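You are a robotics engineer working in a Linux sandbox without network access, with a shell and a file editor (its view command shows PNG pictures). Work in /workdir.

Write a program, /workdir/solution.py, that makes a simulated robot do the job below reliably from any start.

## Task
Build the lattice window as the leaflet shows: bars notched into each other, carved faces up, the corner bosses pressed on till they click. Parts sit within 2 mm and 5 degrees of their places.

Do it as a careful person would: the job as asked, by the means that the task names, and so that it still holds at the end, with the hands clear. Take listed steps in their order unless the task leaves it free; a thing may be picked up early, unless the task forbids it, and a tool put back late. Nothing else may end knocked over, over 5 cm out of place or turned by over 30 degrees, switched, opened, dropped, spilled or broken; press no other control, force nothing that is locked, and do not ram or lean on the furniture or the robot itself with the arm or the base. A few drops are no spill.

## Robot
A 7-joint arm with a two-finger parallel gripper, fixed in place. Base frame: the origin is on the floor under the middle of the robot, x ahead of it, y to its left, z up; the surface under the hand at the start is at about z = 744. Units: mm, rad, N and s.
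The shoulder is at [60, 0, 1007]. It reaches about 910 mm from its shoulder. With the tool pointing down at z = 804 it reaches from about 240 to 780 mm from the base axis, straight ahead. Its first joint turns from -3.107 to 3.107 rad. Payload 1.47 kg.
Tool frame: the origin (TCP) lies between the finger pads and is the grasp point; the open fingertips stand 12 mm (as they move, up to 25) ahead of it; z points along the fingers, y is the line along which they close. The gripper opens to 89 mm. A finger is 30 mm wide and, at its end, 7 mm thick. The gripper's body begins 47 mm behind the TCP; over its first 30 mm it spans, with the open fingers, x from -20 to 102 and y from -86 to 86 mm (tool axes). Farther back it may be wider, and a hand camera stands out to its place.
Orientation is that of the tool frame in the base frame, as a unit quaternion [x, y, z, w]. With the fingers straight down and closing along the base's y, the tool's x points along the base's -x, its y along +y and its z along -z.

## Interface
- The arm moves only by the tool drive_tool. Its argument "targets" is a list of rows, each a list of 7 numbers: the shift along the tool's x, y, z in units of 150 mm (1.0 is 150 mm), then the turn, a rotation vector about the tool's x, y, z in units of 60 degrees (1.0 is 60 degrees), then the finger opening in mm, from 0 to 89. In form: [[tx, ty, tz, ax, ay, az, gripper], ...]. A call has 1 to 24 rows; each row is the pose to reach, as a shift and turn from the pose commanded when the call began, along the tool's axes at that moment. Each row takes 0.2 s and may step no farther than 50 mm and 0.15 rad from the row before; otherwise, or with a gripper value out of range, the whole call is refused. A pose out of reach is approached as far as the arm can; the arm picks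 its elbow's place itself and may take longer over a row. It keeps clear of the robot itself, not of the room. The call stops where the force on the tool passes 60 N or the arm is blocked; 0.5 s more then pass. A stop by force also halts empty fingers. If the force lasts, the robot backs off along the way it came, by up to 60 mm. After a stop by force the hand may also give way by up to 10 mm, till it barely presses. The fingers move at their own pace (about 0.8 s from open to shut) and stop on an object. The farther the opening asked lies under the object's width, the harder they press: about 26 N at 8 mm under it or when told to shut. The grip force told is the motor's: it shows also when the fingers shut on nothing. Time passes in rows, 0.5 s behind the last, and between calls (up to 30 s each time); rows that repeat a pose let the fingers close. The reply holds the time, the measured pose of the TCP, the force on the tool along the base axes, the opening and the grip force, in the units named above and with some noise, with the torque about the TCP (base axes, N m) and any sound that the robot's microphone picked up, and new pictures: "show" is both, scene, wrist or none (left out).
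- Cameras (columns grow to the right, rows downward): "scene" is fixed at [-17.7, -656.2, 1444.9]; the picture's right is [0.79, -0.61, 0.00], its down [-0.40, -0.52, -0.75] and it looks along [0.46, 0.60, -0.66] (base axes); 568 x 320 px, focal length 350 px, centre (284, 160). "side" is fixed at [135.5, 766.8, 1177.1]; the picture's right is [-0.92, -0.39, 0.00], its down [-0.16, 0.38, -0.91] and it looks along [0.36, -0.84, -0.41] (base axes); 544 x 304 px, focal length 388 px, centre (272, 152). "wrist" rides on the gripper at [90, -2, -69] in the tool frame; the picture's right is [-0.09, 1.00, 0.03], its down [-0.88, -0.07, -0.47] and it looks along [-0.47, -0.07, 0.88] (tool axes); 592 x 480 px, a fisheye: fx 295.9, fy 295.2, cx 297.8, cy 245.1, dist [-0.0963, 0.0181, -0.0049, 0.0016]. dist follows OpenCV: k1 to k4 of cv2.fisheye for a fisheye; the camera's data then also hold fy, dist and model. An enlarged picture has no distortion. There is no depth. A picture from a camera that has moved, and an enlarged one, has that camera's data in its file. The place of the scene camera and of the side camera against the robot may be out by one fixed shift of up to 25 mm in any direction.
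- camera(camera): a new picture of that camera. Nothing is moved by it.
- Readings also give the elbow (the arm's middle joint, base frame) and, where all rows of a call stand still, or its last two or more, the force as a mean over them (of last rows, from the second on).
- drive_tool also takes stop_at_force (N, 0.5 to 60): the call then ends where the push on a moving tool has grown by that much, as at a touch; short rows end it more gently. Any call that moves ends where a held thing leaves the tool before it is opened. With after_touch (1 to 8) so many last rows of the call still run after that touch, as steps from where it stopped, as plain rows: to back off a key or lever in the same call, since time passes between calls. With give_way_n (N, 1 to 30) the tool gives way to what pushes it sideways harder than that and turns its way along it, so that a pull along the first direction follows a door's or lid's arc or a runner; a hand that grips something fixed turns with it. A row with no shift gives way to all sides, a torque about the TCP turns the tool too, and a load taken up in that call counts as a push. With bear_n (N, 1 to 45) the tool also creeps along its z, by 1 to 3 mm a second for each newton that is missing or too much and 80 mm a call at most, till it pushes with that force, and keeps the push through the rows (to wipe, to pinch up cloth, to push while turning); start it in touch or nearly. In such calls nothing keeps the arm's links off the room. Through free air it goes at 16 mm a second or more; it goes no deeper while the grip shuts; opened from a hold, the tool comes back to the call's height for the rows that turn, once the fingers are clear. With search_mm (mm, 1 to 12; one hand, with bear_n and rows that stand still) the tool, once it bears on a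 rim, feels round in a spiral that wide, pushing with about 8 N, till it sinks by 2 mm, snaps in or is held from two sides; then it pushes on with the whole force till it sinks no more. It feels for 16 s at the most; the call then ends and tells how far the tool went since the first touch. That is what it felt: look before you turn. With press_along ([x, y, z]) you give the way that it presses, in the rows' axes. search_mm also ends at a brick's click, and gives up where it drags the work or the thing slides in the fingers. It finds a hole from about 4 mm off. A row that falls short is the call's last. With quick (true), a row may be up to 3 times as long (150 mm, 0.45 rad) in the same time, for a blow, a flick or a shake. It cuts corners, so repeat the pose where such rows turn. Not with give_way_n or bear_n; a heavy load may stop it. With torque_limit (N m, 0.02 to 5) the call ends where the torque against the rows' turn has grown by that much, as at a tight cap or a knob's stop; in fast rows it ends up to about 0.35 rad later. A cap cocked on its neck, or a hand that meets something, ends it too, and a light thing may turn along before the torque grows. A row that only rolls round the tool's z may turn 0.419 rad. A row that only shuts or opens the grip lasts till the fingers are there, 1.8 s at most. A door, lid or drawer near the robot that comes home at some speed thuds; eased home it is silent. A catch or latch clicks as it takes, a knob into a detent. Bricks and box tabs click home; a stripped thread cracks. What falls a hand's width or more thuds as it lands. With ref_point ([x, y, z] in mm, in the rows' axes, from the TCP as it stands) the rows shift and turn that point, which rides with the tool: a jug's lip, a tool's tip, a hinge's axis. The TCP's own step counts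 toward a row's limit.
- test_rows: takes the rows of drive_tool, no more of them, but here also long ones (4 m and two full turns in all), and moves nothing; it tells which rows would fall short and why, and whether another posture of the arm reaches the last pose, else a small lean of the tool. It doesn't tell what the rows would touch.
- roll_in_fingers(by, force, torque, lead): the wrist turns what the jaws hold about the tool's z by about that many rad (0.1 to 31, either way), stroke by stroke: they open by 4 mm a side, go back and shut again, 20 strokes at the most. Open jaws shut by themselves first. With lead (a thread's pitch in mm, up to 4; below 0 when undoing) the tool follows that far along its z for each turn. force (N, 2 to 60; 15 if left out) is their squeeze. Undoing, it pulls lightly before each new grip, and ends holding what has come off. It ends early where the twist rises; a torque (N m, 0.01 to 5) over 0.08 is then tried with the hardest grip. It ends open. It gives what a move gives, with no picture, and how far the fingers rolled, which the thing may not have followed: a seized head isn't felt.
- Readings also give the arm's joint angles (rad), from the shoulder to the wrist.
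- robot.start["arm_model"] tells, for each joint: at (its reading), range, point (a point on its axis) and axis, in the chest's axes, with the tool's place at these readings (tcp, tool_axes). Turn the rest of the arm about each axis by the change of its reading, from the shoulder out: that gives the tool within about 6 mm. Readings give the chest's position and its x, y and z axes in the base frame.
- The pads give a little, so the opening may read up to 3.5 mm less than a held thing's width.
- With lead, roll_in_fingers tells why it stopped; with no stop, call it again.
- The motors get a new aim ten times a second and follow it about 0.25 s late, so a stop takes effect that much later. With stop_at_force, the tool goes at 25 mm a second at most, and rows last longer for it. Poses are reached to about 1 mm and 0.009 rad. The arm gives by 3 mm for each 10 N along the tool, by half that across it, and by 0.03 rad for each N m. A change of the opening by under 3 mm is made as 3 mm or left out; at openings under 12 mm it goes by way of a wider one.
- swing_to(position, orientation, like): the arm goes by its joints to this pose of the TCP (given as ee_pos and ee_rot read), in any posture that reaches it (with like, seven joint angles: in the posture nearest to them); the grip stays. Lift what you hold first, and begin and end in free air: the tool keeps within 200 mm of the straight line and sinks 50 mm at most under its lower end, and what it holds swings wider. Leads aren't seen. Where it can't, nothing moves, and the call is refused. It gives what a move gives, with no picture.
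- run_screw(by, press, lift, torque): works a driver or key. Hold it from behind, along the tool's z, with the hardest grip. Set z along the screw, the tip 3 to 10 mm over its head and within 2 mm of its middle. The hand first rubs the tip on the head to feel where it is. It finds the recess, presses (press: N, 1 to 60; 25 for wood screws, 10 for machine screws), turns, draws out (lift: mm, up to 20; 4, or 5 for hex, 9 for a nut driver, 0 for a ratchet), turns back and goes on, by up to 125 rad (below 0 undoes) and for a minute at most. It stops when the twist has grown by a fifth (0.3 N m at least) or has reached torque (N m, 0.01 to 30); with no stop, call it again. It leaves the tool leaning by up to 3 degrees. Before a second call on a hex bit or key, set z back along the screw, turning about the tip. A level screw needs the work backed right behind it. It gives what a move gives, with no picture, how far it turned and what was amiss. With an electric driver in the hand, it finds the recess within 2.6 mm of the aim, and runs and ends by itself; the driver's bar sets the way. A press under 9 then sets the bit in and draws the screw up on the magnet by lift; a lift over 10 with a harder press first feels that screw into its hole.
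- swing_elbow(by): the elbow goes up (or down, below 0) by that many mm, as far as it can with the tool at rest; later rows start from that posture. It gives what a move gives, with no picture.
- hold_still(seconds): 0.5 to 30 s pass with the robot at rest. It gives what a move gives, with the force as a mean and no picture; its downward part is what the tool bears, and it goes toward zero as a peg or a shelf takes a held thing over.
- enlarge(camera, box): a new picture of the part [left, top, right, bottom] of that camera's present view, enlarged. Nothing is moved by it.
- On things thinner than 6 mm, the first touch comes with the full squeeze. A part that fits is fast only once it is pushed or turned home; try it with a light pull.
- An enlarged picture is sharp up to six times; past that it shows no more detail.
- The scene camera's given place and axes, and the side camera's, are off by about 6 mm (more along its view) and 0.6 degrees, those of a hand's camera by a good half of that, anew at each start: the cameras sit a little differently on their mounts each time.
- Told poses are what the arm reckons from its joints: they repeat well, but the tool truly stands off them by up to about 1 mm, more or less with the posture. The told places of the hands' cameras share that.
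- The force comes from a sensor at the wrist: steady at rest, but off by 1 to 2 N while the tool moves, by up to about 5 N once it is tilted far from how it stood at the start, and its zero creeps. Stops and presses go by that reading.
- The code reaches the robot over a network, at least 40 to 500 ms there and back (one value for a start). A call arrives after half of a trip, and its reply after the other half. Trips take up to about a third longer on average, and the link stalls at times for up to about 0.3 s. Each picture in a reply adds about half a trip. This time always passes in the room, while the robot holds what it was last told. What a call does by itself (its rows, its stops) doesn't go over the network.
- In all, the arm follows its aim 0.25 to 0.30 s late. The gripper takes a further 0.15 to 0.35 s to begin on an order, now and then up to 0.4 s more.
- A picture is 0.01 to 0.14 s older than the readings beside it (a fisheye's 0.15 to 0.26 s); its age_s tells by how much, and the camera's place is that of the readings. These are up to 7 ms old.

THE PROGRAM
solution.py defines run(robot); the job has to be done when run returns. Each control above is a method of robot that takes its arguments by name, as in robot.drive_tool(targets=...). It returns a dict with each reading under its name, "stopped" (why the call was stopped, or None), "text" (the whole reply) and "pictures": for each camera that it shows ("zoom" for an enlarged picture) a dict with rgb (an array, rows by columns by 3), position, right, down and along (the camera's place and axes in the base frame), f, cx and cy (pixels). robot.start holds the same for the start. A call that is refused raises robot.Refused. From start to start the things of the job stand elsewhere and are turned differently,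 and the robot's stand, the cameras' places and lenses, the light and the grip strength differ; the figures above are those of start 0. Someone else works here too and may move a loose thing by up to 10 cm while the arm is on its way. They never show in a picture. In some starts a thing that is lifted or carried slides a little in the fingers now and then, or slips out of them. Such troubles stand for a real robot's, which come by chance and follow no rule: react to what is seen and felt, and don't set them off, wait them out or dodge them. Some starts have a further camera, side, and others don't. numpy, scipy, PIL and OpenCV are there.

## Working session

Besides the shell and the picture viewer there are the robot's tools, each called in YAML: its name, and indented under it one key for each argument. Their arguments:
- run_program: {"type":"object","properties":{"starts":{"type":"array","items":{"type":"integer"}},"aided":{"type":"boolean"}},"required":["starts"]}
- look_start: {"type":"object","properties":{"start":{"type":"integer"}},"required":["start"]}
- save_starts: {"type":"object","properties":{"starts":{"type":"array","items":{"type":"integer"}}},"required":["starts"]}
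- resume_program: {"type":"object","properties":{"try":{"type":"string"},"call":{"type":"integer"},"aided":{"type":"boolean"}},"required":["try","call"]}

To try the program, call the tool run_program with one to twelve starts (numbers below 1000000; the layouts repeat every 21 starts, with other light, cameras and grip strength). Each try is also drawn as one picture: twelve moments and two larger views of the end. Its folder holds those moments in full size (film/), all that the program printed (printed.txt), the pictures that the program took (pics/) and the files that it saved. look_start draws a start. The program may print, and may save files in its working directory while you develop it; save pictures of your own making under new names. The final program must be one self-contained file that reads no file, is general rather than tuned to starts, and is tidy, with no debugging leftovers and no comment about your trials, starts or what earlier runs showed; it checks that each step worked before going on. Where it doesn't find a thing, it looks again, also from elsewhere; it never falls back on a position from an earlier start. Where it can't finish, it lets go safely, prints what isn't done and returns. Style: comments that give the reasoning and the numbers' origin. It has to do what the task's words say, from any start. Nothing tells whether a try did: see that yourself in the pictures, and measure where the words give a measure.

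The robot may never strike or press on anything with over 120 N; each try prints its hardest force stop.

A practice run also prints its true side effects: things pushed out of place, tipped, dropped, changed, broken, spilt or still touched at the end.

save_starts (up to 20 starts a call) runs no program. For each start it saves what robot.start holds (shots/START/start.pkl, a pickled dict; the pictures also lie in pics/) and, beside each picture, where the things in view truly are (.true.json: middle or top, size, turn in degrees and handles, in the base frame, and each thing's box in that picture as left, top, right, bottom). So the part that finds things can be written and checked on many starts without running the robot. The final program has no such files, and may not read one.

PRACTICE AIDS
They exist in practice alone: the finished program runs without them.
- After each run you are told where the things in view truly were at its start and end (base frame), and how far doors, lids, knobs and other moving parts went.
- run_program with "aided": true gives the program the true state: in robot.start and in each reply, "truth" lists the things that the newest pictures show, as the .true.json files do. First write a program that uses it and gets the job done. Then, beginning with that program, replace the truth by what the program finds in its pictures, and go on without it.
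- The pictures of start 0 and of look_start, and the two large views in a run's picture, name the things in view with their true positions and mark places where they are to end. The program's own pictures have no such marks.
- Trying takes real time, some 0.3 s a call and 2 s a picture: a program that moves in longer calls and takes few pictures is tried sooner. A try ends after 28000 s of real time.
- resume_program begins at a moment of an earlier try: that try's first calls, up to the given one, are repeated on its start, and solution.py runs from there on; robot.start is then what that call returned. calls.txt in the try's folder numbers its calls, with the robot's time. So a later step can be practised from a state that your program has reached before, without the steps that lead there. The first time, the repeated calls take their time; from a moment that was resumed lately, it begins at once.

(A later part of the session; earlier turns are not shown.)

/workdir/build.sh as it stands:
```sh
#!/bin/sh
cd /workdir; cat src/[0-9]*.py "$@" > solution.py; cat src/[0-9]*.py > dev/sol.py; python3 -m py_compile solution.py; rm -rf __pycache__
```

```bash
cd /workdir && cat src/70_build.py; cat dev/tail_dbg.py dev/tail1.py dev/q.sh
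```

```text
# ----------------------------------------------------------------------------
# Building
# ----------------------------------------------------------------------------

MAX_MOVES = 20  # for one seat: fetching, turning over and fresh tries, all told
SEATED = 1.6  # mm; the task allows 2, and the pictures measure to some 0.4


class Builder:
    def __init__(self, robot):
        self.arm = Arm(robot)
        self.scene = Scene(self.arm)
        self.planner = Planner(self.scene)
        self.seats = leaflet_seats()
        self.width = 0.0  # of the load, between the pads
        self.last_seen = None  # where the piece being worked on was last known to be

    def open_seats(self):
        return [seat for seat in self.seats if seat.piece is None]

    def build(self):
        scene = self.scene
        scene.find_frame()
        scene.touch_bench()
        scene.survey()
        print("missing", scene.missing(), len(scene.loose))  # DBG
        while self.open_seats():
            self.fill([seat for seat in self.open_seats()
                       if seat.kind == self.open_seats()[0].kind])

    def fill(self, seats):
        """Fills one of these seats, which all belong to the same step of the leaflet."""
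        self.planner.whim = 0.0
        for _ in range(MAX_MOVES):
            piece = self.choose(seats[0].kind)
            seat = min(seats, key=lambda seat: seat.miss(piece, self.scene.frame))
            try:
                self.advance(piece, seat)
            except Setback as setback:
                print(f"{piece.kind}: {setback}")
                piece.setbacks += 1
                self.planner.whim += 0.1
                self.recover(seat)
            if seat.piece:
                return
        raise Setback(f"a {seats[0].kind} wouldn't go in")

    def choose(self, kind):
        """The next piece: one that lies on top of something, else the nearest to the frame."""
        scene = self.scene
        places = list(self.arm.from_polar([(*spot, 0, 0, 0, 0) for spot in SURVEY])[:, :3, 3])
        if self.last_seen is not None:
            places.sort(key=lambda place: np.linalg.norm((place - self.last_seen)[:2]))
        for twist, place in itertools.product((0.1, -1.5), places):
            pieces = [piece for piece in scene.loose if piece.kind == kind]
            if pieces:
                return min(pieces, key=lambda piece: 100 * piece.setbacks - 30 * piece.middle[2]
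                           + np.linalg.norm(piece.middle - scene.frame.middle))
            scene.search(place, twist)
        raise Setback(f"no {kind} is to be found on the bench")

    def advance(self, piece, seat):
        """Takes the piece once: to its seat if it can go there, else to a better lie."""
        scene, planner = self.scene, self.planner
        self.last_seen = piece.middle
        scene.unwind()
        if seat.miss(piece, scene.frame)[0] < SEATED and self.finish(piece, seat):
            return
        grasp, rest = planner.for_seat(piece, seat), None
        # If the piece is hemmed in, a neighbour is laid aside, or else the two are pushed apart.
        for chosen in [piece] + [other for other in scene.loose
                                 if other is not piece and other.gap(piece.skin).min() < 20]:
            if grasp is None:
                grasp, rest = planner.for_bench(chosen)
            if grasp:
                break
        else:
            self.shove(*planner.for_shoving(piece))
            raise Setback("it lay hemmed in, and room had to be made")
        piece = chosen
        print("PICK", piece.kind, piece.middle, "att", attitude(piece.shape, piece.pose), "seat" if rest is None else "bench", grasp.text, "t", self.arm.reply["t"])  # DBG
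        self.pick(piece, grasp)
        if rest is not None:
            self.put_down(rest)
        elif not self.finish(self.insert(seat), seat):
            raise Setback("it doesn't sit in its place")

    def recover(self, seat):
        """Frees the hand, then looks afresh at the frame and round where the trouble was."""
        scene, arm = self.scene, self.arm
        if self.still_holds():
            up = (arm.pose @ scene.load.pose)[2, :3]
            facing = max(SQUARE_TURNS, key=lambda facing: facing[2, :3] @ up)
            try:
                self.put_down(scene.load.shape.resting(facing), wary=True)
            except Setback as setback:
                print(f"setting it down: {setback}")
        self.let_go()
        scene.refind_frame()
        for twist in (0.9, -1.3, 2.2):
            scene.search(self.last_seen, twist)
            if seat.kind not in scene.missing():
                break

    def still_holds(self):
        """Checks the load by the opening, since fingers that lose it shut farther."""
        if self.scene.load:
            self.arm.rest()
            self.last_seen = carry(self.arm.pose, self.scene.load.middle)
            if self.arm.opening < self.width - 5:
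                self.scene.load = None
        return self.scene.load is not None

    def let_go(self):
        """Lowers any load straight down until it rests, opens the fingers and lifts them clear."""
        arm = self.arm
        with contextlib.suppress(Setback):
            if self.still_holds():
                arm.feel(at_height(arm.aim, self.scene.bench_z + 15), 3, pace=3)
        self.scene.load = None
        arm.set_grip(max(arm.grip, arm.opening + RELEASE_GAP))
        arm.drive(arm.line(arm.aim, arm.aim @ shift(z=-50), 20))

    def shove(self, thing, tool, way):
        """Pushes a thing over the bench with shut fingertips."""
        arm, scene = self.arm, self.scene
        scene.go(shift(z=40) @ tool)
        arm.set_grip(0)
        if not arm.feel(tool, 3, pace=4):
            arm.feel(shift(*way) @ tool, 10, pace=4)
            pose = shift(*(arm.pose - tool)[:2, 3]) @ thing.pose
            if thing is scene.frame:
                scene.move_frame(pose)
            thing.pose = pose
        print("  drag", thing.kind, way, offset(tool, arm.pose), arm.force)  # DBG
        arm.move(shift(*-way / 10) @ arm.aim)
        arm.move(shift(z=40) @ arm.aim)

    def pick(self, piece, grasp):
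        arm, scene = self.arm, self.scene
        arm.grip = grasp.opening
        planned, tool = piece.middle, piece.pose @ inverse(grasp.held)
        # It is looked at as a whole, and again at the last moment: someone may move it.
        for pose in (scene.vantage(planned, tool, 150 + 0.5 * piece.shape.size[0]),
                     tool @ shift(z=-35)):
            scene.go(pose)
            if not scene.confirm(piece) or np.linalg.norm(piece.middle - planned) > 6:
                raise Setback("it is no longer where it lay")
        tool = piece.pose @ inverse(grasp.held)
        arm.move(tool @ shift(z=-25))
        arm.feel(tool, 5, pace=4)
        if offset(arm.pose, tool)[2] > 2 or arm.is_off(tool):
            raise Setback("the fingers didn't get down round it")
        arm.set_grip(grasp.width - 10)  # the firmest grip comes at 8 mm under the width
        print("  grip", arm.opening, round(grasp.width, 1), arm.force, offset(tool, arm.pose) * MM)  # DBG
        if not -3.6 < arm.opening - grasp.width < 2 + 15 * abs(grasp.roll):
            arm.set_grip(grasp.opening)
            raise Setback(f"the fingers didn't close on its width of {grasp.width:.0f} mm")
        # The pads bring the piece to their middle and square it up, though not always fully.
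        held, guesses = inverse(arm.pose) @ piece.pose, []
        squaring = np.cross(held[:3, :3] @ grasp.facing[1, :3], (0, -1, 0))
        for share in np.linspace(1, 0, 1 + int(abs(grasp.roll) / 0.07)):
            piece.pose = turn_about((0, 0, tip_reach(grasp.width) - 4), share * squaring) @ held
            guesses.append(shift(y=-share * piece.middle[1]) @ piece.pose)
        scene.loose.remove(piece)
        scene.load, self.width = Piece(piece.kind, piece.shape, guesses[0]), grasp.width
        try:
            self.check_load(guesses[1:])
        except Setback:
            if scene.load:  # it is left lying, since its ends might reach anywhere
                self.release(RELEASE_GAP)
            raise

    def check_load(self, other_guesses=()):
        """Measures how the load sits in the fingers. Returns how far (mm) it has slid."""
        if not self.still_holds():
            raise Setback("it has slipped out of the fingers")
        arm, load = self.arm, self.scene.load
        shape, before = load.shape, load.corners
        shown = np.vstack([load.skin[load.skin[:, 0] > -30], (0, 0, 25)])
        view = arm.view(carry(arm.pose, around(shown, 12)))
        pose, score = best_of(held_fit(shape, held, view) for held in (load.pose, *other_guesses))
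        print("  load", offset(load.pose, inverse(view.tool) @ pose) * MM, round(score, 2))  # DBG
        record("load", score, [view], [Piece(load.kind, shape, pose)], [], view.tool @ load.pose)  # DBG
        if score < STILL_THERE:
            raise Setback("it doesn't sit in the fingers as it should")
        load.pose = inverse(view.tool) @ pose
        return np.linalg.norm(load.corners - before, axis=1).max()

    def release(self, gap):
        """Opens the fingers and draws them off. Returns the piece, loose again."""
        arm, scene = self.arm, self.scene
        piece, scene.load = scene.load, None
        piece.pose = arm.pose @ piece.pose
        scene.loose.append(piece)
        self.last_seen = piece.middle
        arm.set_grip(self.width + gap)
        arm.move(arm.aim @ shift(z=-35), pace=10)
        return piece

    def put_down(self, rest, wary=False):
        arm, scene = self.arm, self.scene
        arm.move(shift(z=25) @ arm.aim)
        seat = next(seat for seat in self.open_seats() if seat.kind == scene.load.kind)
        pose = self.planner.free_spot(rest, seat)
        scene.go(shift(z=50 if wary else 22) @ pose @ inverse(scene.load.pose), wary)
        self.check_load()
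        tool = pose @ inverse(scene.load.pose)
        arm.move(shift(z=14) @ tool)
        if not arm.feel(shift(z=-8) @ tool, 3):
            raise Setback("the bench isn't to be felt under it")
        print("  put", pose[:3, 3], offset(tool, arm.pose) * MM, arm.joints)  # DBG
        piece = self.release(16)
        piece.pose = piece.laid_flat(scene.bench_z)

    def insert(self, seat):
        """Brings the load into its seat and lets go. Returns the piece."""
        arm, scene, load = self.arm, self.scene, self.scene.load
        depth = seat.depth * load.shape.scale

        def goal():
            pose = self.planner.seating(seat, load.pose, self.width - 2, slack=3)[1]
            if pose is None or load.pose[2, 2] > -np.cos(0.12):
                raise Setback("as it sits in the fingers, the hand has no room at the seat")
            return pose @ inverse(load.pose)

        scene.go(shift(z=depth + 12) @ goal())
        for _ in range(3):
            # One camera can't tell just where a small piece has slid to: it is taken anew.
            if self.check_load() > 2 and not load.shape.is_long:
                raise Setback("it has slid in the fingers")
            view = arm.view(carry(arm.pose, [(-15, -80, 40), (-15, 80, 40), (120, 0, 40)]))
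            scene.track_frame(view)
            tool = goal()
            ends = carry(load.pose, [(side * load.shape.size[0] / 2, 0, 0) for side in (-1, 1)])
            arm.home_in(shift(z=depth + 2) @ tool, ends, 0.3)
            if self.lower(seat, tool[2, 3]) < depth - 3:
                return self.release(RELEASE_GAP)
            arm.move(at_height(arm.aim, tool[2, 3] + depth + 12), pace=5)
        raise Setback("it catches on the way into its seat")

    def lower(self, seat, floor):
        """Feels down toward the tool height `floor`. Returns how far over its seat the load stays."""
        arm, scene, load = self.arm, self.scene, self.scene.load
        clicks, enough = arm.clicks, seat.drop * load.shape.scale + 3
        # The widest rub is the seat's play and the aim's error together.
        for force, radius in ((3, 0.7), (5, 1.2), (6, 1.7), (8, 0)):
            arm.feel(at_height(arm.aim, floor - 2), force)
            over = arm.pose[2, 3] - floor
            print("   left", round(over, 1), arm.force)  # DBG
            if over < enough or not radius:
                self.check_load()  # an end that is caught makes it swing in the fingers
                over = seat.miss(Piece(load.kind, load.shape, arm.pose @ load.pose), scene.frame)[1]
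                print("   over", round(over, 1))  # DBG
            if over < enough or arm.clicks > clicks or not radius:
                return over
            arm.rub(at_height(arm.aim, arm.pose[2, 3] - 1.2), radius)  # that much give is 4 N

    def finish(self, piece, seat):
        """Checks a piece that lies in its seat and presses it home. Returns whether it sits."""
        arm, scene = self.arm, self.scene
        beside, over = self.inspect(piece, seat)
        if piece.kind == BOSS and beside < 2 * SEATED and over < seat.depth:
            # Every boss clicks once, be it while it is put on or under this press.
            clicks = 1 + sum(other.kind == BOSS for other in scene.built)
            over = self.press(piece, seat, 0,
                              lambda push: push > (12 if arm.clicks >= clicks else 52))
            if arm.clicks < clicks:
                return False
            piece.pose, beside = seat.poses(scene.frame)[0], 0  # it clicks only on its pin
        for _ in range(2):
            if piece.kind != BOSS and beside < SEATED <= over < seat.depth - 2:
                slope = piece.pose[2, 0] * (piece.pose[:3, 0] @ seat.poses(scene.frame)[0][:3, 0])
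                self.press(piece, seat, np.clip(20 * slope, -0.37, 0.37), lambda push: push > 8)
                beside, over = self.inspect(piece, seat)
        if max(beside, over) < SEATED:
            scene.loose.remove(piece)
            scene.built.append(piece)
            seat.piece = piece
        return seat.piece is piece

    def over_seat(self, piece, seat, along=0.0):
        """The tool pose with shut fingertips on the seated piece's top, or None."""
        length, _, height = piece.shape.size
        held = inverse(shift(z=height + tip_reach(0)) @ FINGERS_DOWN)
        pose = self.planner.seating(seat, held, 0, slack=20)[1]
        if pose is None:
            raise Setback("the hand can't get over the seat")
        return shift(*seat.poses(self.scene.frame)[0][:3, 0] * along * length) @ pose @ inverse(held)

    def inspect(self, piece, seat):
        """Measures from two sides how far the piece is beside and over its seat."""
        arm, scene, shape = self.arm, self.scene, piece.shape
        tool, views = self.over_seat(piece, seat), []
        for back, up in ((5, 45), (75, 75)):
            scene.go(tool @ shift(-back, 0, -up))
            views.append(arm.view(around(piece.middle, 70 + shape.size[0] / 4)))
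            seen = scene.frame.pose
            scene.track_frame(views[-1])
        views[0].align(seen, scene.frame.pose)
        piece.pose = min(seat.poses(scene.frame),
                         key=lambda pose: np.linalg.norm(offset(pose, piece.pose)[3:]))
        first = piece.pose  # DBG
        slope = (0.12, 0.008) if shape.is_long else None
        steps = steps_grid((3, 1), (3, 1), (10, 0.8), None, slope, None) + (0, 0, 8.8, 0, 0, 0)
        freedom = (2, 2, 3, 0.01, 0.03 if shape.is_long else 0.01, 0.02)
        blockers = scene.blockers(piece)
        piece.pose, piece.score = best_of(
            [fit(shape, piece.pose, views, freedom, 1.5, blockers),
             best_fit(shape, piece.pose, views, steps, 0.9, freedom, blockers)])
        print("  inspect", np.array(seat.miss(piece, scene.frame)), offset(seat.poses(scene.frame)[0], piece.pose)[:3], round(piece.score, 2))  # DBG
        record("inspect", piece.score, views, [piece], blockers, first)  # DBG
        if piece.score < STILL_THERE:
            scene.loose.remove(piece)
            raise Setback("it isn't to be seen at its seat")
        return seat.miss(piece, scene.frame)

    def press(self, piece, seat, along, enough):
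        """Presses on the piece with shut fingers, harder and harder until `enough`(N) holds.

        Returns how far over its place it was then felt to be.
        """
        arm, scene = self.arm, self.scene
        top = self.over_seat(piece, seat, along)
        scene.go(shift(z=30) @ top)
        arm.set_grip(0)
        idle = arm.force
        arm.move(shift(z=seat.depth + 3) @ top)
        arm.feel(shift(z=-4) @ top, 3)
        touch, spot = arm.aim, arm.pose[:2, 3]
        print("   touch", round(arm.pose[2, 3] - top[2, 3], 2))  # DBG
        for _ in range(30):
            push = arm.force - idle
            if enough(push[2]) or arm.pose[2, 3] < top[2, 3] - 5:
                break
            # The arm bends sideways under the load, which would drag the frame along.
            aside = 0.7 * (spot - arm.pose[:2, 3]) + 0.12 * push[:2]
            arm.drive([shift(*aside, -1.6) @ arm.aim])
        if piece.kind != BOSS:  # a shoulder that rests on its neighbour's edge has to slip past it
            arm.rub(arm.aim, 1.5)
        print("   pressed", round(arm.pose[2, 3] - top[2, 3], 2), arm.force - idle, arm.pose[:2, 3] - spot)  # DBG
        over = arm.pose[2, 3] - top[2, 3]
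        arm.drive(arm.line(arm.aim, touch, 5) + arm.line(touch, shift(z=30) @ top, 10))
        return over


def run(robot):
    builder = Builder(robot)
    try:
        builder.build()
    except (Setback, robot.Refused) as trouble:
        print(f"Stopped: {trouble}")
    with contextlib.suppress(Setback, robot.Refused):
        builder.let_go()
    left = collections.Counter(seat.kind for seat in builder.open_seats())
    if left:
        print("Not in place:", ", ".join(f"{count} x {kind}" for kind, count in left.items()))
    else:
        print("The lattice window is built.")

import pickle
np.set_printoptions(precision=2,suppress=True,linewidth=200)
MM=np.array([1,1,1,1e3,1e3,1e3]); _n=[0]
def record(tag,score,views,pieces,blockers,first):
    _n[0]+=1
    d=dict(tag=tag,score=score,first=first,scale=pieces[0].shape.scale,pieces=[(p.kind,p.pose) for p in pieces],
           blockers=[(len(s.edges),p) for s,p in blockers],
           views=[dict(png=cv2.imencode('.png',v.rgb,[cv2.IMWRITE_PNG_COMPRESSION,1])[1].tobytes(),f=v.f,centre=v.centre,tool=v.tool,mount=v.mount,opening=v.opening) for v in views])
    pickle.dump(d,open('rec.pkl','ab')); print('   #%d'%_n[0])
_run=run
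import time as _time
def run(robot):
    t=_time.process_time()
    _run(robot)
    print('cpu',round(_time.process_time()-t)); print(' '*2600+'.')
#!/bin/sh
for d in /workdir/runs/$1_start*; do echo "== $(basename $d) SHORT $(grep -c SHORT $d/printed.txt)"; grep -n "^[A-Za-z ]*: \|att [12]\|  drag\|^The\|^swing" $d/printed.txt | sed 's/ roll 0.00 spare 12//; s/  */ /g; s/ cost.*//' | cut -c1-90 | awk -F: '{k=$0; sub(/^[0-9]*:/,"",k); if(k==p){n++}else{if(n)print "   (+" n ")"; n=0; print}; p=k}' | head -${2:-30}; done
```

```bash
cd /workdir && cat src/65_plan.py
```

```text
# ----------------------------------------------------------------------------
# Planning: where a piece belongs, how to take it and where to set it down
# ----------------------------------------------------------------------------

SQUARE_TURNS = [turn(*vector) for vector in Rotation.create_group("O").as_rotvec()]
ROUND_TURNS = [turn(z=angle) for angle in np.arange(12) * np.pi / 6]
RELEASE_GAP = 7  # mm by which the fingers open to let go; more would touch the neighbours
SHOVE = 27  # mm; an open finger needs a gap of 21
UPRIGHT, ON_END, ASTRAY = 0, 1, 2  # so many quarter turns from lying right


class Seat:
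    """A piece's place on the frame.

    depth: how far over its place the piece starts to engage. drop: how far
    over it the piece has to be let go, as the fingers can't follow farther.
    """

    def __init__(self, kind, x, y, z, yaw, depth, drop=0.0):
        self.kind, self.place, self.yaw = kind, np.array([x, y, z], float), yaw
        self.depth, self.drop = depth, drop
        self.piece = None

    def poses(self, frame):
        """The poses in which a piece sits right here."""
        pose = frame.pose @ shift(*self.place * frame.shape.scale) @ turn(z=self.yaw)
        return [pose @ spin for spin in ROUND_TURNS[::{BOSS: 1, CREST: 12}.get(self.kind, 6)]]

    def miss(self, piece, frame):
        """How far the piece's ends are, at worst, beside and over their places."""
        ends = [(side * piece.shape.size[0] / 2 * (self.kind != BOSS), 0, z)
                for side in (-1, 1) for z in (0, piece.shape.size[2] / 2)]
        misses = [carry(piece.pose, ends) - carry(pose, ends) for pose in self.poses(frame)]
        return min((np.linalg.norm(miss[:, :2], axis=1).max(), np.abs(miss[:, 2]).max())
                   for miss in misses)


def leaflet_seats():
    """The leaflet's steps 2 to 7, in its order; step 1 is the frame."""
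    across, slot, pin = np.pi / 2, FRAME_TOP - SLOT_FLOOR, PIN_TOP - FRAME_TOP
    return ([Seat(DARK, 0, y, SLOT_FLOOR, 0, slot) for y in SLOTS]
            + [Seat(PALE, x, 0, SLOT_FLOOR, across, slot, drop=7.5) for x in SLOTS]
            + [Seat(CREST, 0, CREST_Y, FRAME_TOP, 0, PEG_TOP - FRAME_TOP)]
            + [Seat(SIDE, x, 0, FRAME_TOP, across, pin) for x in (-PIN, PIN)]
            + [Seat(CROSS, 0, y, FRAME_TOP, 0, pin - 6) for y in (-PIN, PIN)]
            + [Seat(BOSS, x, y, MOULDING_TOP, 0, PIN_TOP - MOULDING_TOP)
               for x in (-PIN, PIN) for y in (-PIN, PIN)])


def attitude(shape, pose):
    """How a piece lies.

    Near the bench the hand can turn a piece over only about the line along which
    the fingers close. So a bar on its side is first stood on end and taken anew.
    """
    up = pose[2, :3]
    if up[2] > 0.71:
        return UPRIGHT
    return ON_END if (abs(up[0]) > 0.71 if shape.is_long else up[2] > -0.71) else ASTRAY


class Grasp:
    """A way to take a piece.

    facing: turns the piece's axes into ones with z up and y the line of closing.
    along, tips: where the middle of the fingertips is, off its middle and over its underside.
    """

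    def __init__(self, shape, facing, along, tips, pitch, roll, spare):
        self.facing, self.roll = facing, roll
        lying = shape.resting(facing)
        points = carry(lying, shape.edges[:, :3] * shape.scale)
        _, self.width, height = np.ptp(carry(lying, shape.corners), axis=0)
        self.opening = self.width / np.cos(roll) + 7 * abs(roll) + spare
        lowest = 16 * np.sin(abs(pitch)) + (self.opening / 2 + 8) * np.sin(abs(roll)) + 1
        tips = max(tips, lowest, height - 18)
        tool = (shift(along, 0, (height + tips) / 2) @ turn(x=roll) @ shift(z=(tips - height) / 2)
                @ turn(y=pitch) @ shift(z=tip_reach(self.width)) @ FINGERS_DOWN)
        self.held = inverse(tool) @ lying
        # How far the piece's two sides reach into the pads, which are 30 mm wide.
        x, _, z = carry(inverse(tool), points).T
        depth = np.minimum(tip_reach(self.width) - z, 15 - np.abs(x))
        self.bite = min(depth[side * points[:, 1] > self.width / 2 - 0.15].max()
                        for side in (-1, 1))


class Planner:
    def __init__(self, scene):
        self.scene, self.arm = scene, scene.arm
        self.random = np.random.default_rng(0)
        self.whim = 0.0  # raised after setbacks, so that the same plan isn't tried over and over

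    def crowding(self, tool, opening):
        return self.scene.surroundings.crowding(tool[None], opening)[0]

    def strain(self, tool, opening):
        """What speaks against a pose: a twisted wrist, a stretched arm, tall things near."""
        arm, twist = self.arm, self.arm.polar(tool)[3]
        return (abs(twist) / 20 + 2 * arm.cramp(tool, twist)
                + max(15 - arm.spare_reach(tool), 0) / 25 + self.crowding(tool, opening))

    def facings(self, piece):
        """The turns that lay the piece as it lies now, with a width that the fingers span."""
        up = piece.pose[2, :3]
        if piece.kind == BOSS and abs(up[2]) > 0.71:
            return [spin @ turn(x=np.pi * (up[2] < 0)) for spin in ROUND_TURNS]
        rolled = turn(z=-np.arctan2(up[1], up[0]) * (piece.kind == BOSS))
        turns = sorted(SQUARE_TURNS @ rolled, key=lambda facing: -facing[2, :3] @ up)[:4]
        return [facing for facing in turns if np.abs(facing[1, :3]) @ piece.shape.size < 70
                and (piece.shape.is_long or abs(facing[1, 2]) < 0.5)]

    def best_grasp(self, piece, tips, pitches, rolls, purpose):
        """The cheapest grasp for which `purpose` gives a cost and an outcome, not None."""
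        scene, arm, shape = self.scene, self.arm, piece.shape
        lying = shape.is_long and abs(piece.pose[2, 0]) < 0.71
        alongs = np.arange(-88, 89, 8) * shape.scale if lying else (-10, -5, 0, 5, 10)
        options = [(abs(along) / 100 + abs(pitch) + 3 * abs(roll) + 0.3 * (spare < 8)
                    + self.whim * self.random.random(), facing, along, pitch, roll, spare)
                   for facing, along, pitch, roll, spare in itertools.product(
                       self.facings(piece), alongs, pitches, rolls, (12, 5))]
        best = np.inf, None, None
        for cost, facing, along, pitch, roll, spare in sorted(options, key=lambda one: one[0]):
            if cost >= best[0]:
                break
            grasp = Grasp(shape, facing, along, tips, pitch, roll, spare)
            tool = piece.pose @ inverse(grasp.held)
            if grasp.bite < 3.5 or not arm.suits(tool):
                continue
            cost += max(8 - grasp.bite, 0) / 10 + self.strain(tool, grasp.opening)
            if cost >= best[0] or not scene.fits(tool, grasp.opening, scene.others()):
                continue
            extra, outcome = purpose(grasp)
            if outcome is not None and cost + extra < best[0] and arm.can_reach(tool):
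                best = cost + extra, grasp, outcome
                grasp.text = f"along {along:.0f} pitch {pitch:.2f} roll {roll:.2f} spare {spare} bite {grasp.bite:.1f} cost {best[0]:.2f} twist {arm.polar(tool)[3]:.1f}"  # DBG
        return best[1:]

    def seating(self, seat, held, width, slack=0.0):
        """The cost and the pose of the best way to bring a piece, so held, to its seat."""
        scene, arm, frame = self.scene, self.arm, self.scene.frame
        options = []
        for pose in seat.poses(frame):
            tool = shift(z=seat.drop * frame.shape.scale + slack) @ pose @ inverse(held)
            # The camera should look along the lintel or the sill, not out over the bench.
            outlook = abs(carry(inverse(frame.pose) @ tool, (60, 0, 0))[0])
            options.append((outlook / 150 + self.strain(tool, width), pose, tool))
        for cost, pose, tool in sorted(options, key=lambda one: one[0]):
            if arm.suits(tool) and scene.fits(tool, width + RELEASE_GAP, [frame, *scene.built]):
                return cost, pose
        return np.inf, None

    def for_seat(self, piece, seat):
        """A square grasp with which the piece can go straight to the seat, or None."""
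        def to_seat(grasp):
            # Within 10 mm of something tall, it is better drawn out with the hand aslant.
            if self.crowding(piece.pose @ inverse(grasp.held), grasp.opening) > 0.5:
                return np.inf, None
            return self.seating(seat, grasp.held, grasp.width)

        if attitude(piece.shape, piece.pose) != UPRIGHT:
            return None
        return self.best_grasp(piece, (2.5 + seat.drop) * piece.shape.scale, [0], [0], to_seat)[0]

    def for_bench(self, piece):
        """A grasp, and the way to lay the piece down, that bring it nearer or turn it over."""
        shape, now = piece.shape, attitude(piece.shape, piece.pose)
        if now == UPRIGHT:
            return self.best_grasp(piece, 2, np.arange(-9, 10) * 0.1, np.arange(-10, 11) * 0.06,
                                   lambda grasp: (0, shape.resting(np.eye(4))))

        # A squat piece, which leaves the hand little room, drops the last 0.6 rad by itself.
        shorts = (0.3, 0.6) if now == ON_END and not shape.is_long else (0,)

        def quarter_turn(grasp):
            for short, side in itertools.product(shorts, (-1, 1)):
                rest = shape.resting(turn(y=side * (np.pi / 2 - short)) @ grasp.facing)
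                tool = rest @ inverse(grasp.held)
                lean = np.arccos(-tool[2, 2])
                # If the fingertips land first, the piece has that far to go by itself.
                hand = hand_shape(round(grasp.opening), True)
                fall = max(-carry(tool, hand.corners)[:, 2].min(), 0)
                # To stand a bar up, its length has to be in the camera's sight.
                unseen = shape.is_long and now == ASTRAY and grasp.held[0, 3] < 15
                if attitude(shape, rest) < now and fall < 7 and lean < 1.05:
                    return fall / 5 + unseen + 4 * max(lean - np.pi / 4, 0), rest
            return np.inf, None

        # Half of the turn is made before the grip, so that the arm stays well over the bench.
        return self.best_grasp(piece, 2, np.arange(-10, 11) * np.pi / 32, [0], quarter_turn)

    def for_shoving(self, piece):
        """How shut fingertips can part a hemmed-in piece from its neighbour, by pushing either.

        Returns what is to be pushed, the tool's pose next to it, and the level way.
        """
        scene, others = self.scene, self.scene.others(piece)
        neighbour = min(others, key=lambda other: other.gap(piece.skin).min())

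        def room(yaw):
            points = np.vstack([piece.skin + SHOVE * share * turn(z=yaw)[:3, 0]
                                for share in (0.3, 0.6, 1)])
            gaps = np.min([scene.surroundings.room(points), scene.surroundings.from_edge(points),
                           *(other.gap(points) for other in others)], axis=0)
            return np.minimum(gaps, 25).mean() + min(gaps.min(), 0)

        yaws = sorted(yaw_of(piece.pose) + np.arange(12) * np.pi / 6, key=room, reverse=True)
        sides = (piece, 1, scene.bench_z + 3), (neighbour, -1, piece.corners[:, 2].max() + 2)
        for yaw, (thing, sign, tips), aside, spin in itertools.product(
                yaws[:7], sides, (0, -6, 6, -12, 12), ROUND_TURNS[::3]):
            way = sign * SHOVE * turn(z=yaw)[:3, 0]
            tool = hand_pose(*piece.middle[:2] + way[:2] * (sign < 0), tips + tip_reach(0), yaw)
            tool = tool @ shift(y=aside) @ spin
            if scene.fits(tool, 0, [thing]):
                continue
            while not scene.fits(tool, 0, [thing]):
                tool = shift(*-way / 10) @ tool
            rest = [other for other in scene.others() if other is not thing]
            if all(self.arm.suits(end) and self.crowding(end, 0) < 1 and scene.fits(end, 0, rest)
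                   for end in (tool, shift(*way) @ tool)):
                return thing, tool, way
        raise Setback("the fingers can't get at it")

    def free_spot(self, rest, seat):
        """A pose on the bare bench for the load, from which it can be taken on."""
        scene, arm, load = self.scene, self.arm, self.scene.load
        ground, surroundings = Ground(scene.others(), scene.bench_z), scene.surroundings
        places = plan_points(MAP_LOW, MAP_HIGH, 20, scene.bench_z).reshape(-1, 3)
        radius = np.linalg.norm((places - arm.shoulder)[:, :2], axis=1)
        places = places[(radius > 330) & (radius < 660)]
        poses = np.array([turn(z=yaw) @ rest for yaw in np.arange(16) * np.pi / 8])[:, None]
        poses = (poses + np.array([shift(*place) - np.eye(4) for place in places])).reshape(-1, 4, 4)
        tools, points = poses @ inverse(load.pose), carry_each(poses, load.shape.skin[::5])
        turning = Rotation.from_matrix(tools[:, :3, :3] @ arm.pose[:3, :3].T).magnitude()
        twists = arm.polar(tools)[:, 3]
        spacing = np.minimum(ground.spacing(points), surroundings.room(points) - 15).min(1)
        spacing = np.minimum(spacing, surroundings.from_edge(points).min(1) - 30)
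        cost = (np.maximum(45 - spacing, 0) ** 2 / 150
                + 10 * surroundings.crowding(tools, arm.opening + 16) + 4 * arm.cramp(tools, twists)
                + np.linalg.norm((tools - arm.pose)[:, :2, 3], axis=1) / 200 + turning / 2)
        if attitude(load.shape, rest) != UPRIGHT:  # a leant hand needs reach to spare all round
            cost += np.maximum(arm.polar(tools)[:, 0] - 520, 0) / 50
        fallback = None
        for _ in range(60):
            best = cost.argmin()
            pose, tool = poses[best], tools[best]
            cost[(np.abs(tools - tool) < (0.01, 0.01, 0.01, 50)).all((1, 2))] = np.inf
            if (arm.suits(tool) and scene.fits(shift(z=8) @ tool, arm.opening + 16, scene.others())
                    and arm.can_reach(tool)):
                piece = Piece(load.kind, load.shape, pose)
                piece.pose = piece.laid_flat(scene.bench_z)
                if (self.for_seat(piece, seat) if attitude(load.shape, pose) == UPRIGHT
                        else self.for_bench(piece)[0]):
                    return pose
                fallback = pose if fallback is None else fallback
        if fallback is None:
            raise Setback("there is no free spot on the bench")
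        return fallback
```

```bash
cd /workdir && cat dev/tail_hem.py && ./build.sh dev/tail_dbg.py dev/tail_hem.py dev/tail1.py && echo built
```

```text
# practice only: lays each piece against the frame once (bosses on their side), to exercise dragging
_insert=Builder.insert
def insert(self,seat):
    arm,scene=self.arm,self.scene; k=self.seats.index(seat)
    if not getattr(seat,'tipped',0) and k in PLAN:
        seat.tipped=1; S=scene.load.shape; sc=S.scale
        arm.move(shift(z=25)@arm.aim)
        if PLAN[k]=='tip':
            pose=self.planner.free_spot(S.resting(turn(y=np.pi/2)) if 0 else S.resting(np.eye(4)),seat)
            tool=pose@inverse(scene.load.pose)
            for yaw in np.arange(12)*np.pi/6:
                t=shift(z=22)@turn_about(tool[:3,3],(0,0,yaw))@tool@turn(y=1.25)
                if arm.suits(t) and arm.cramp(t,arm.polar(t)[3])<.3 and self.planner.crowding(t,30)<.3 and scene.fits(t,40,scene.others()):
                    scene.go(t); self.release(16); raise Setback('TIPPED')
        else:
            x,y,yaw,push=PLAN[k]
            for side in (1,-1):
              for flip in (0,np.pi):
                pose=scene.frame.pose@shift(side*x*sc,y*sc)@turn(z=yaw+flip); tool=pose@inverse(scene.load.pose)
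                P=Piece(seat.kind,S,pose)
                if arm.suits(tool) and all(o.gap(P.skin).min()>22 for o in scene.loose):
                    scene.go(shift(z=40)@tool); arm.feel(shift(z=-3)@tool,3,pace=3); p=self.release(4)
                    d=-side*push*scene.frame.pose[:3,0]
                    arm.set_grip(0); t=shift(*-unit(d)*(S.size[1]/2+17))@tool; arm.move(shift(z=40)@t); arm.move(shift(z=2)@t)
                    arm.feel(shift(*d+unit(d)*9)@arm.aim,2.5); arm.move(shift(*-unit(d)*5)@arm.aim); arm.move(shift(z=40)@arm.aim)
                    raise Setback('HEMMED')
    return _insert(self,seat)
Builder.insert=insert
PLAN={0:(124,0,np.pi/2,19),4:(124,0,np.pi/2,19),9:(131,0,np.pi/2,19),14:'tip',15:'tip'}
built
```

run_program:
  starts: [21]

```text
start 21: the program ran to its end; ended at 2182 s after 1400 calls; force stops 0; side effects: none; picture: runs/029_start21/film.png
truly, at the start (base frame, mm): dark lattice bar middle [369.0, 274.0, 752.0], turned -107.0 degrees; pale lattice bar middle [432.0, 257.0, 752.0], turned 87.0 degrees; dark lattice bar middle [556.0, 108.0, 752.0], turned 8.0 degrees; pale lattice bar middle [507.0, 264.0, 752.0], turned -88.0 degrees; dark lattice bar middle [551.0, 304.0, 752.0], turned 88.0 degrees; pale lattice bar middle [474.0, 234.0, 752.0], turned -86.0 degrees; dark lattice bar middle [745.0, 235.0, 752.0], turned -43.0 degrees; pale lattice bar middle [661.0, 227.0, 752.0], turned -73.0 degrees; side moulding middle [331.0, -368.0, 750.0], turned 84.0 degrees; cross moulding middle [388.0, -378.0, 750.0], turned -103.0 degrees; side moulding middle [464.0, -334.0, 750.0], turned -101.0 degrees; cross moulding middle [504.0, -371.0, 750.0], turned -99.0 degrees; peacock crest middle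 [566.0, -452.0, 751.0], turned -179.0 degrees; corner boss middle [524.0, -507.0, 752.0], turned 175.0 degrees; corner boss middle [687.0, -31.0, 752.0], turned 81.0 degrees; corner boss middle [612.0, -312.0, 752.0], turned -23.0 degrees
truly, at the end (base frame, mm): dark lattice bar middle [559.0, -5.0, 760.0], turned 94.0 degrees; pale lattice bar middle [509.0, 40.0, 760.0], turned 4.0 degrees; dark lattice bar middle [496.0, -9.0, 760.0], turned -86.0 degrees; pale lattice bar middle [511.0, 8.0, 760.0], turned -176.0 degrees; dark lattice bar middle [527.0, -7.0, 760.0], turned 94.0 degrees; pale lattice bar middle [515.0, -55.0, 760.0], turned -176.0 degrees; dark lattice bar middle [465.0, -11.0, 760.0], turned -86.0 degrees; pale lattice bar middle [513.0, -23.0, 760.0], turned -176.0 degrees; side moulding middle [506.0, 79.0, 774.0], turned -177.0 degrees; cross moulding middle [598.0, -2.0, 774.0], turned -86.0 degrees; side moulding middle [517.0, -94.0, 774.0], turned 3.0 degrees; cross moulding middle [425.0, -13.0, 774.0], turned -86.0 degrees; peacock crest middle [640.0, 0.0, 775.0], turned -86.0 degrees; corner boss middle [420.0, 73.0, 788.0], turned 148.0 degrees; corner boss middle [604.0, -88.0, 788.0], turned -125.0 degrees; corner boss middle [431.0, -99.0, 788.0], turned 162.0 degrees
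                                                                                                                                                                                                                                                                                                                                                                                                                                                                                                                                                                                                                                                                                                                                                                                                                                                                                                                                                                                                                                                                                                                                                                                                                                                                                                                                                                                                                                                                                                                                                                                                                                                                                                                                                                                                                                                                                                                                                                                                                                                                                                                                                                                                                                                                                                                                                                                                                                                                                                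                                                                                                  .
```

```bash
cd /workdir; dev/q.sh 029 50; rm -rf /tmp/src_029; cp -r src /tmp/src_029; df -h /workdir | tail -1; du -sh runs
```

```text
== 029_start21 SHORT 0
141:dark bar: HEMMED
175: drag frame [ 1.78 26.94 -0. ] [-26.84 0.08 -0.41 0. 0. 0. ] [ 0.1 -1.8 0.5]
176:dark bar: it lay hemmed in, and room had to be made
185:PICK dark bar [ 463.8 -168.11 748.62] att 2 bench along -39 pitch 0.59 bite 5.4
198:PICK dark bar [ 420.59 -200.13 829.29] att 1 bench along -5 pitch -0.88 bite 8.2
289:pale bar: HEMMED
319: drag frame [15.09 22.39 -0. ] [-26.46 -0.64 0.14 -0. 0.01 0. ] [-0.3 -2.2 -0.2]
320:pale bar: it lay hemmed in, and room had to be made
357:pale bar: it is no longer where it lay
441:PICK pale bar [ 465.65 -144.04 748.61] att 2 bench along -39 pitch 0.59 roll 0.00 spar
452:PICK pale bar [ 440.57 -180.15 829.29] att 1 bench along 5 pitch 0.79 bite 9.2
544:side moulding: HEMMED
582: drag frame [26.91 -2.15 -0. ] [ 0.06 26.26 0.12 -0. 0. -0. ] [-2.9 -0.1 0.7]
583:side moulding: it lay hemmed in, and room had to be made
591: drag frame [-26.94 1.81 -0. ] [ 0.03 27.01 -0.18 -0. 0. -0. ] [-0.1 -0.7 0.1]
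592:side moulding: it lay hemmed in, and room had to be made
600: drag frame [-26.94 1.81 -0. ] [ 0.89 26.86 0.55 0. 0. 0. ] [-0.5 -0.3 0.1]
601:side moulding: it lay hemmed in, and room had to be made
609: drag frame [-26.94 1.82 -0. ] [ 0.15 27.07 -0.32 -0. 0. -0. ] [-0.7 -1.4 -0.1]
610:side moulding: it lay hemmed in, and room had to be made
618: drag frame [26.94 -1.81 -0. ] [26.52 0.12 0.1 0. 0. 0. ] [-0.6 -0.5 -0.1]
619:side moulding: it lay hemmed in, and room had to be made
747:boss: TIPPED
820:PICK boss [ 596.44 -326. 753.23] att 1 bench along 5 pitch 0.10 bite 7.7
835:boss: it is no longer where it lay
909:boss: TIPPED
981:PICK boss [ 547. -360.85 752.92] att 1 bench along 5 pitch 0.10 bite 7.7
995:boss: it is no longer where it lay
1085:The lattice window is built.
/dev/vda        252G   13G   69G  16% /
12G	runs
```

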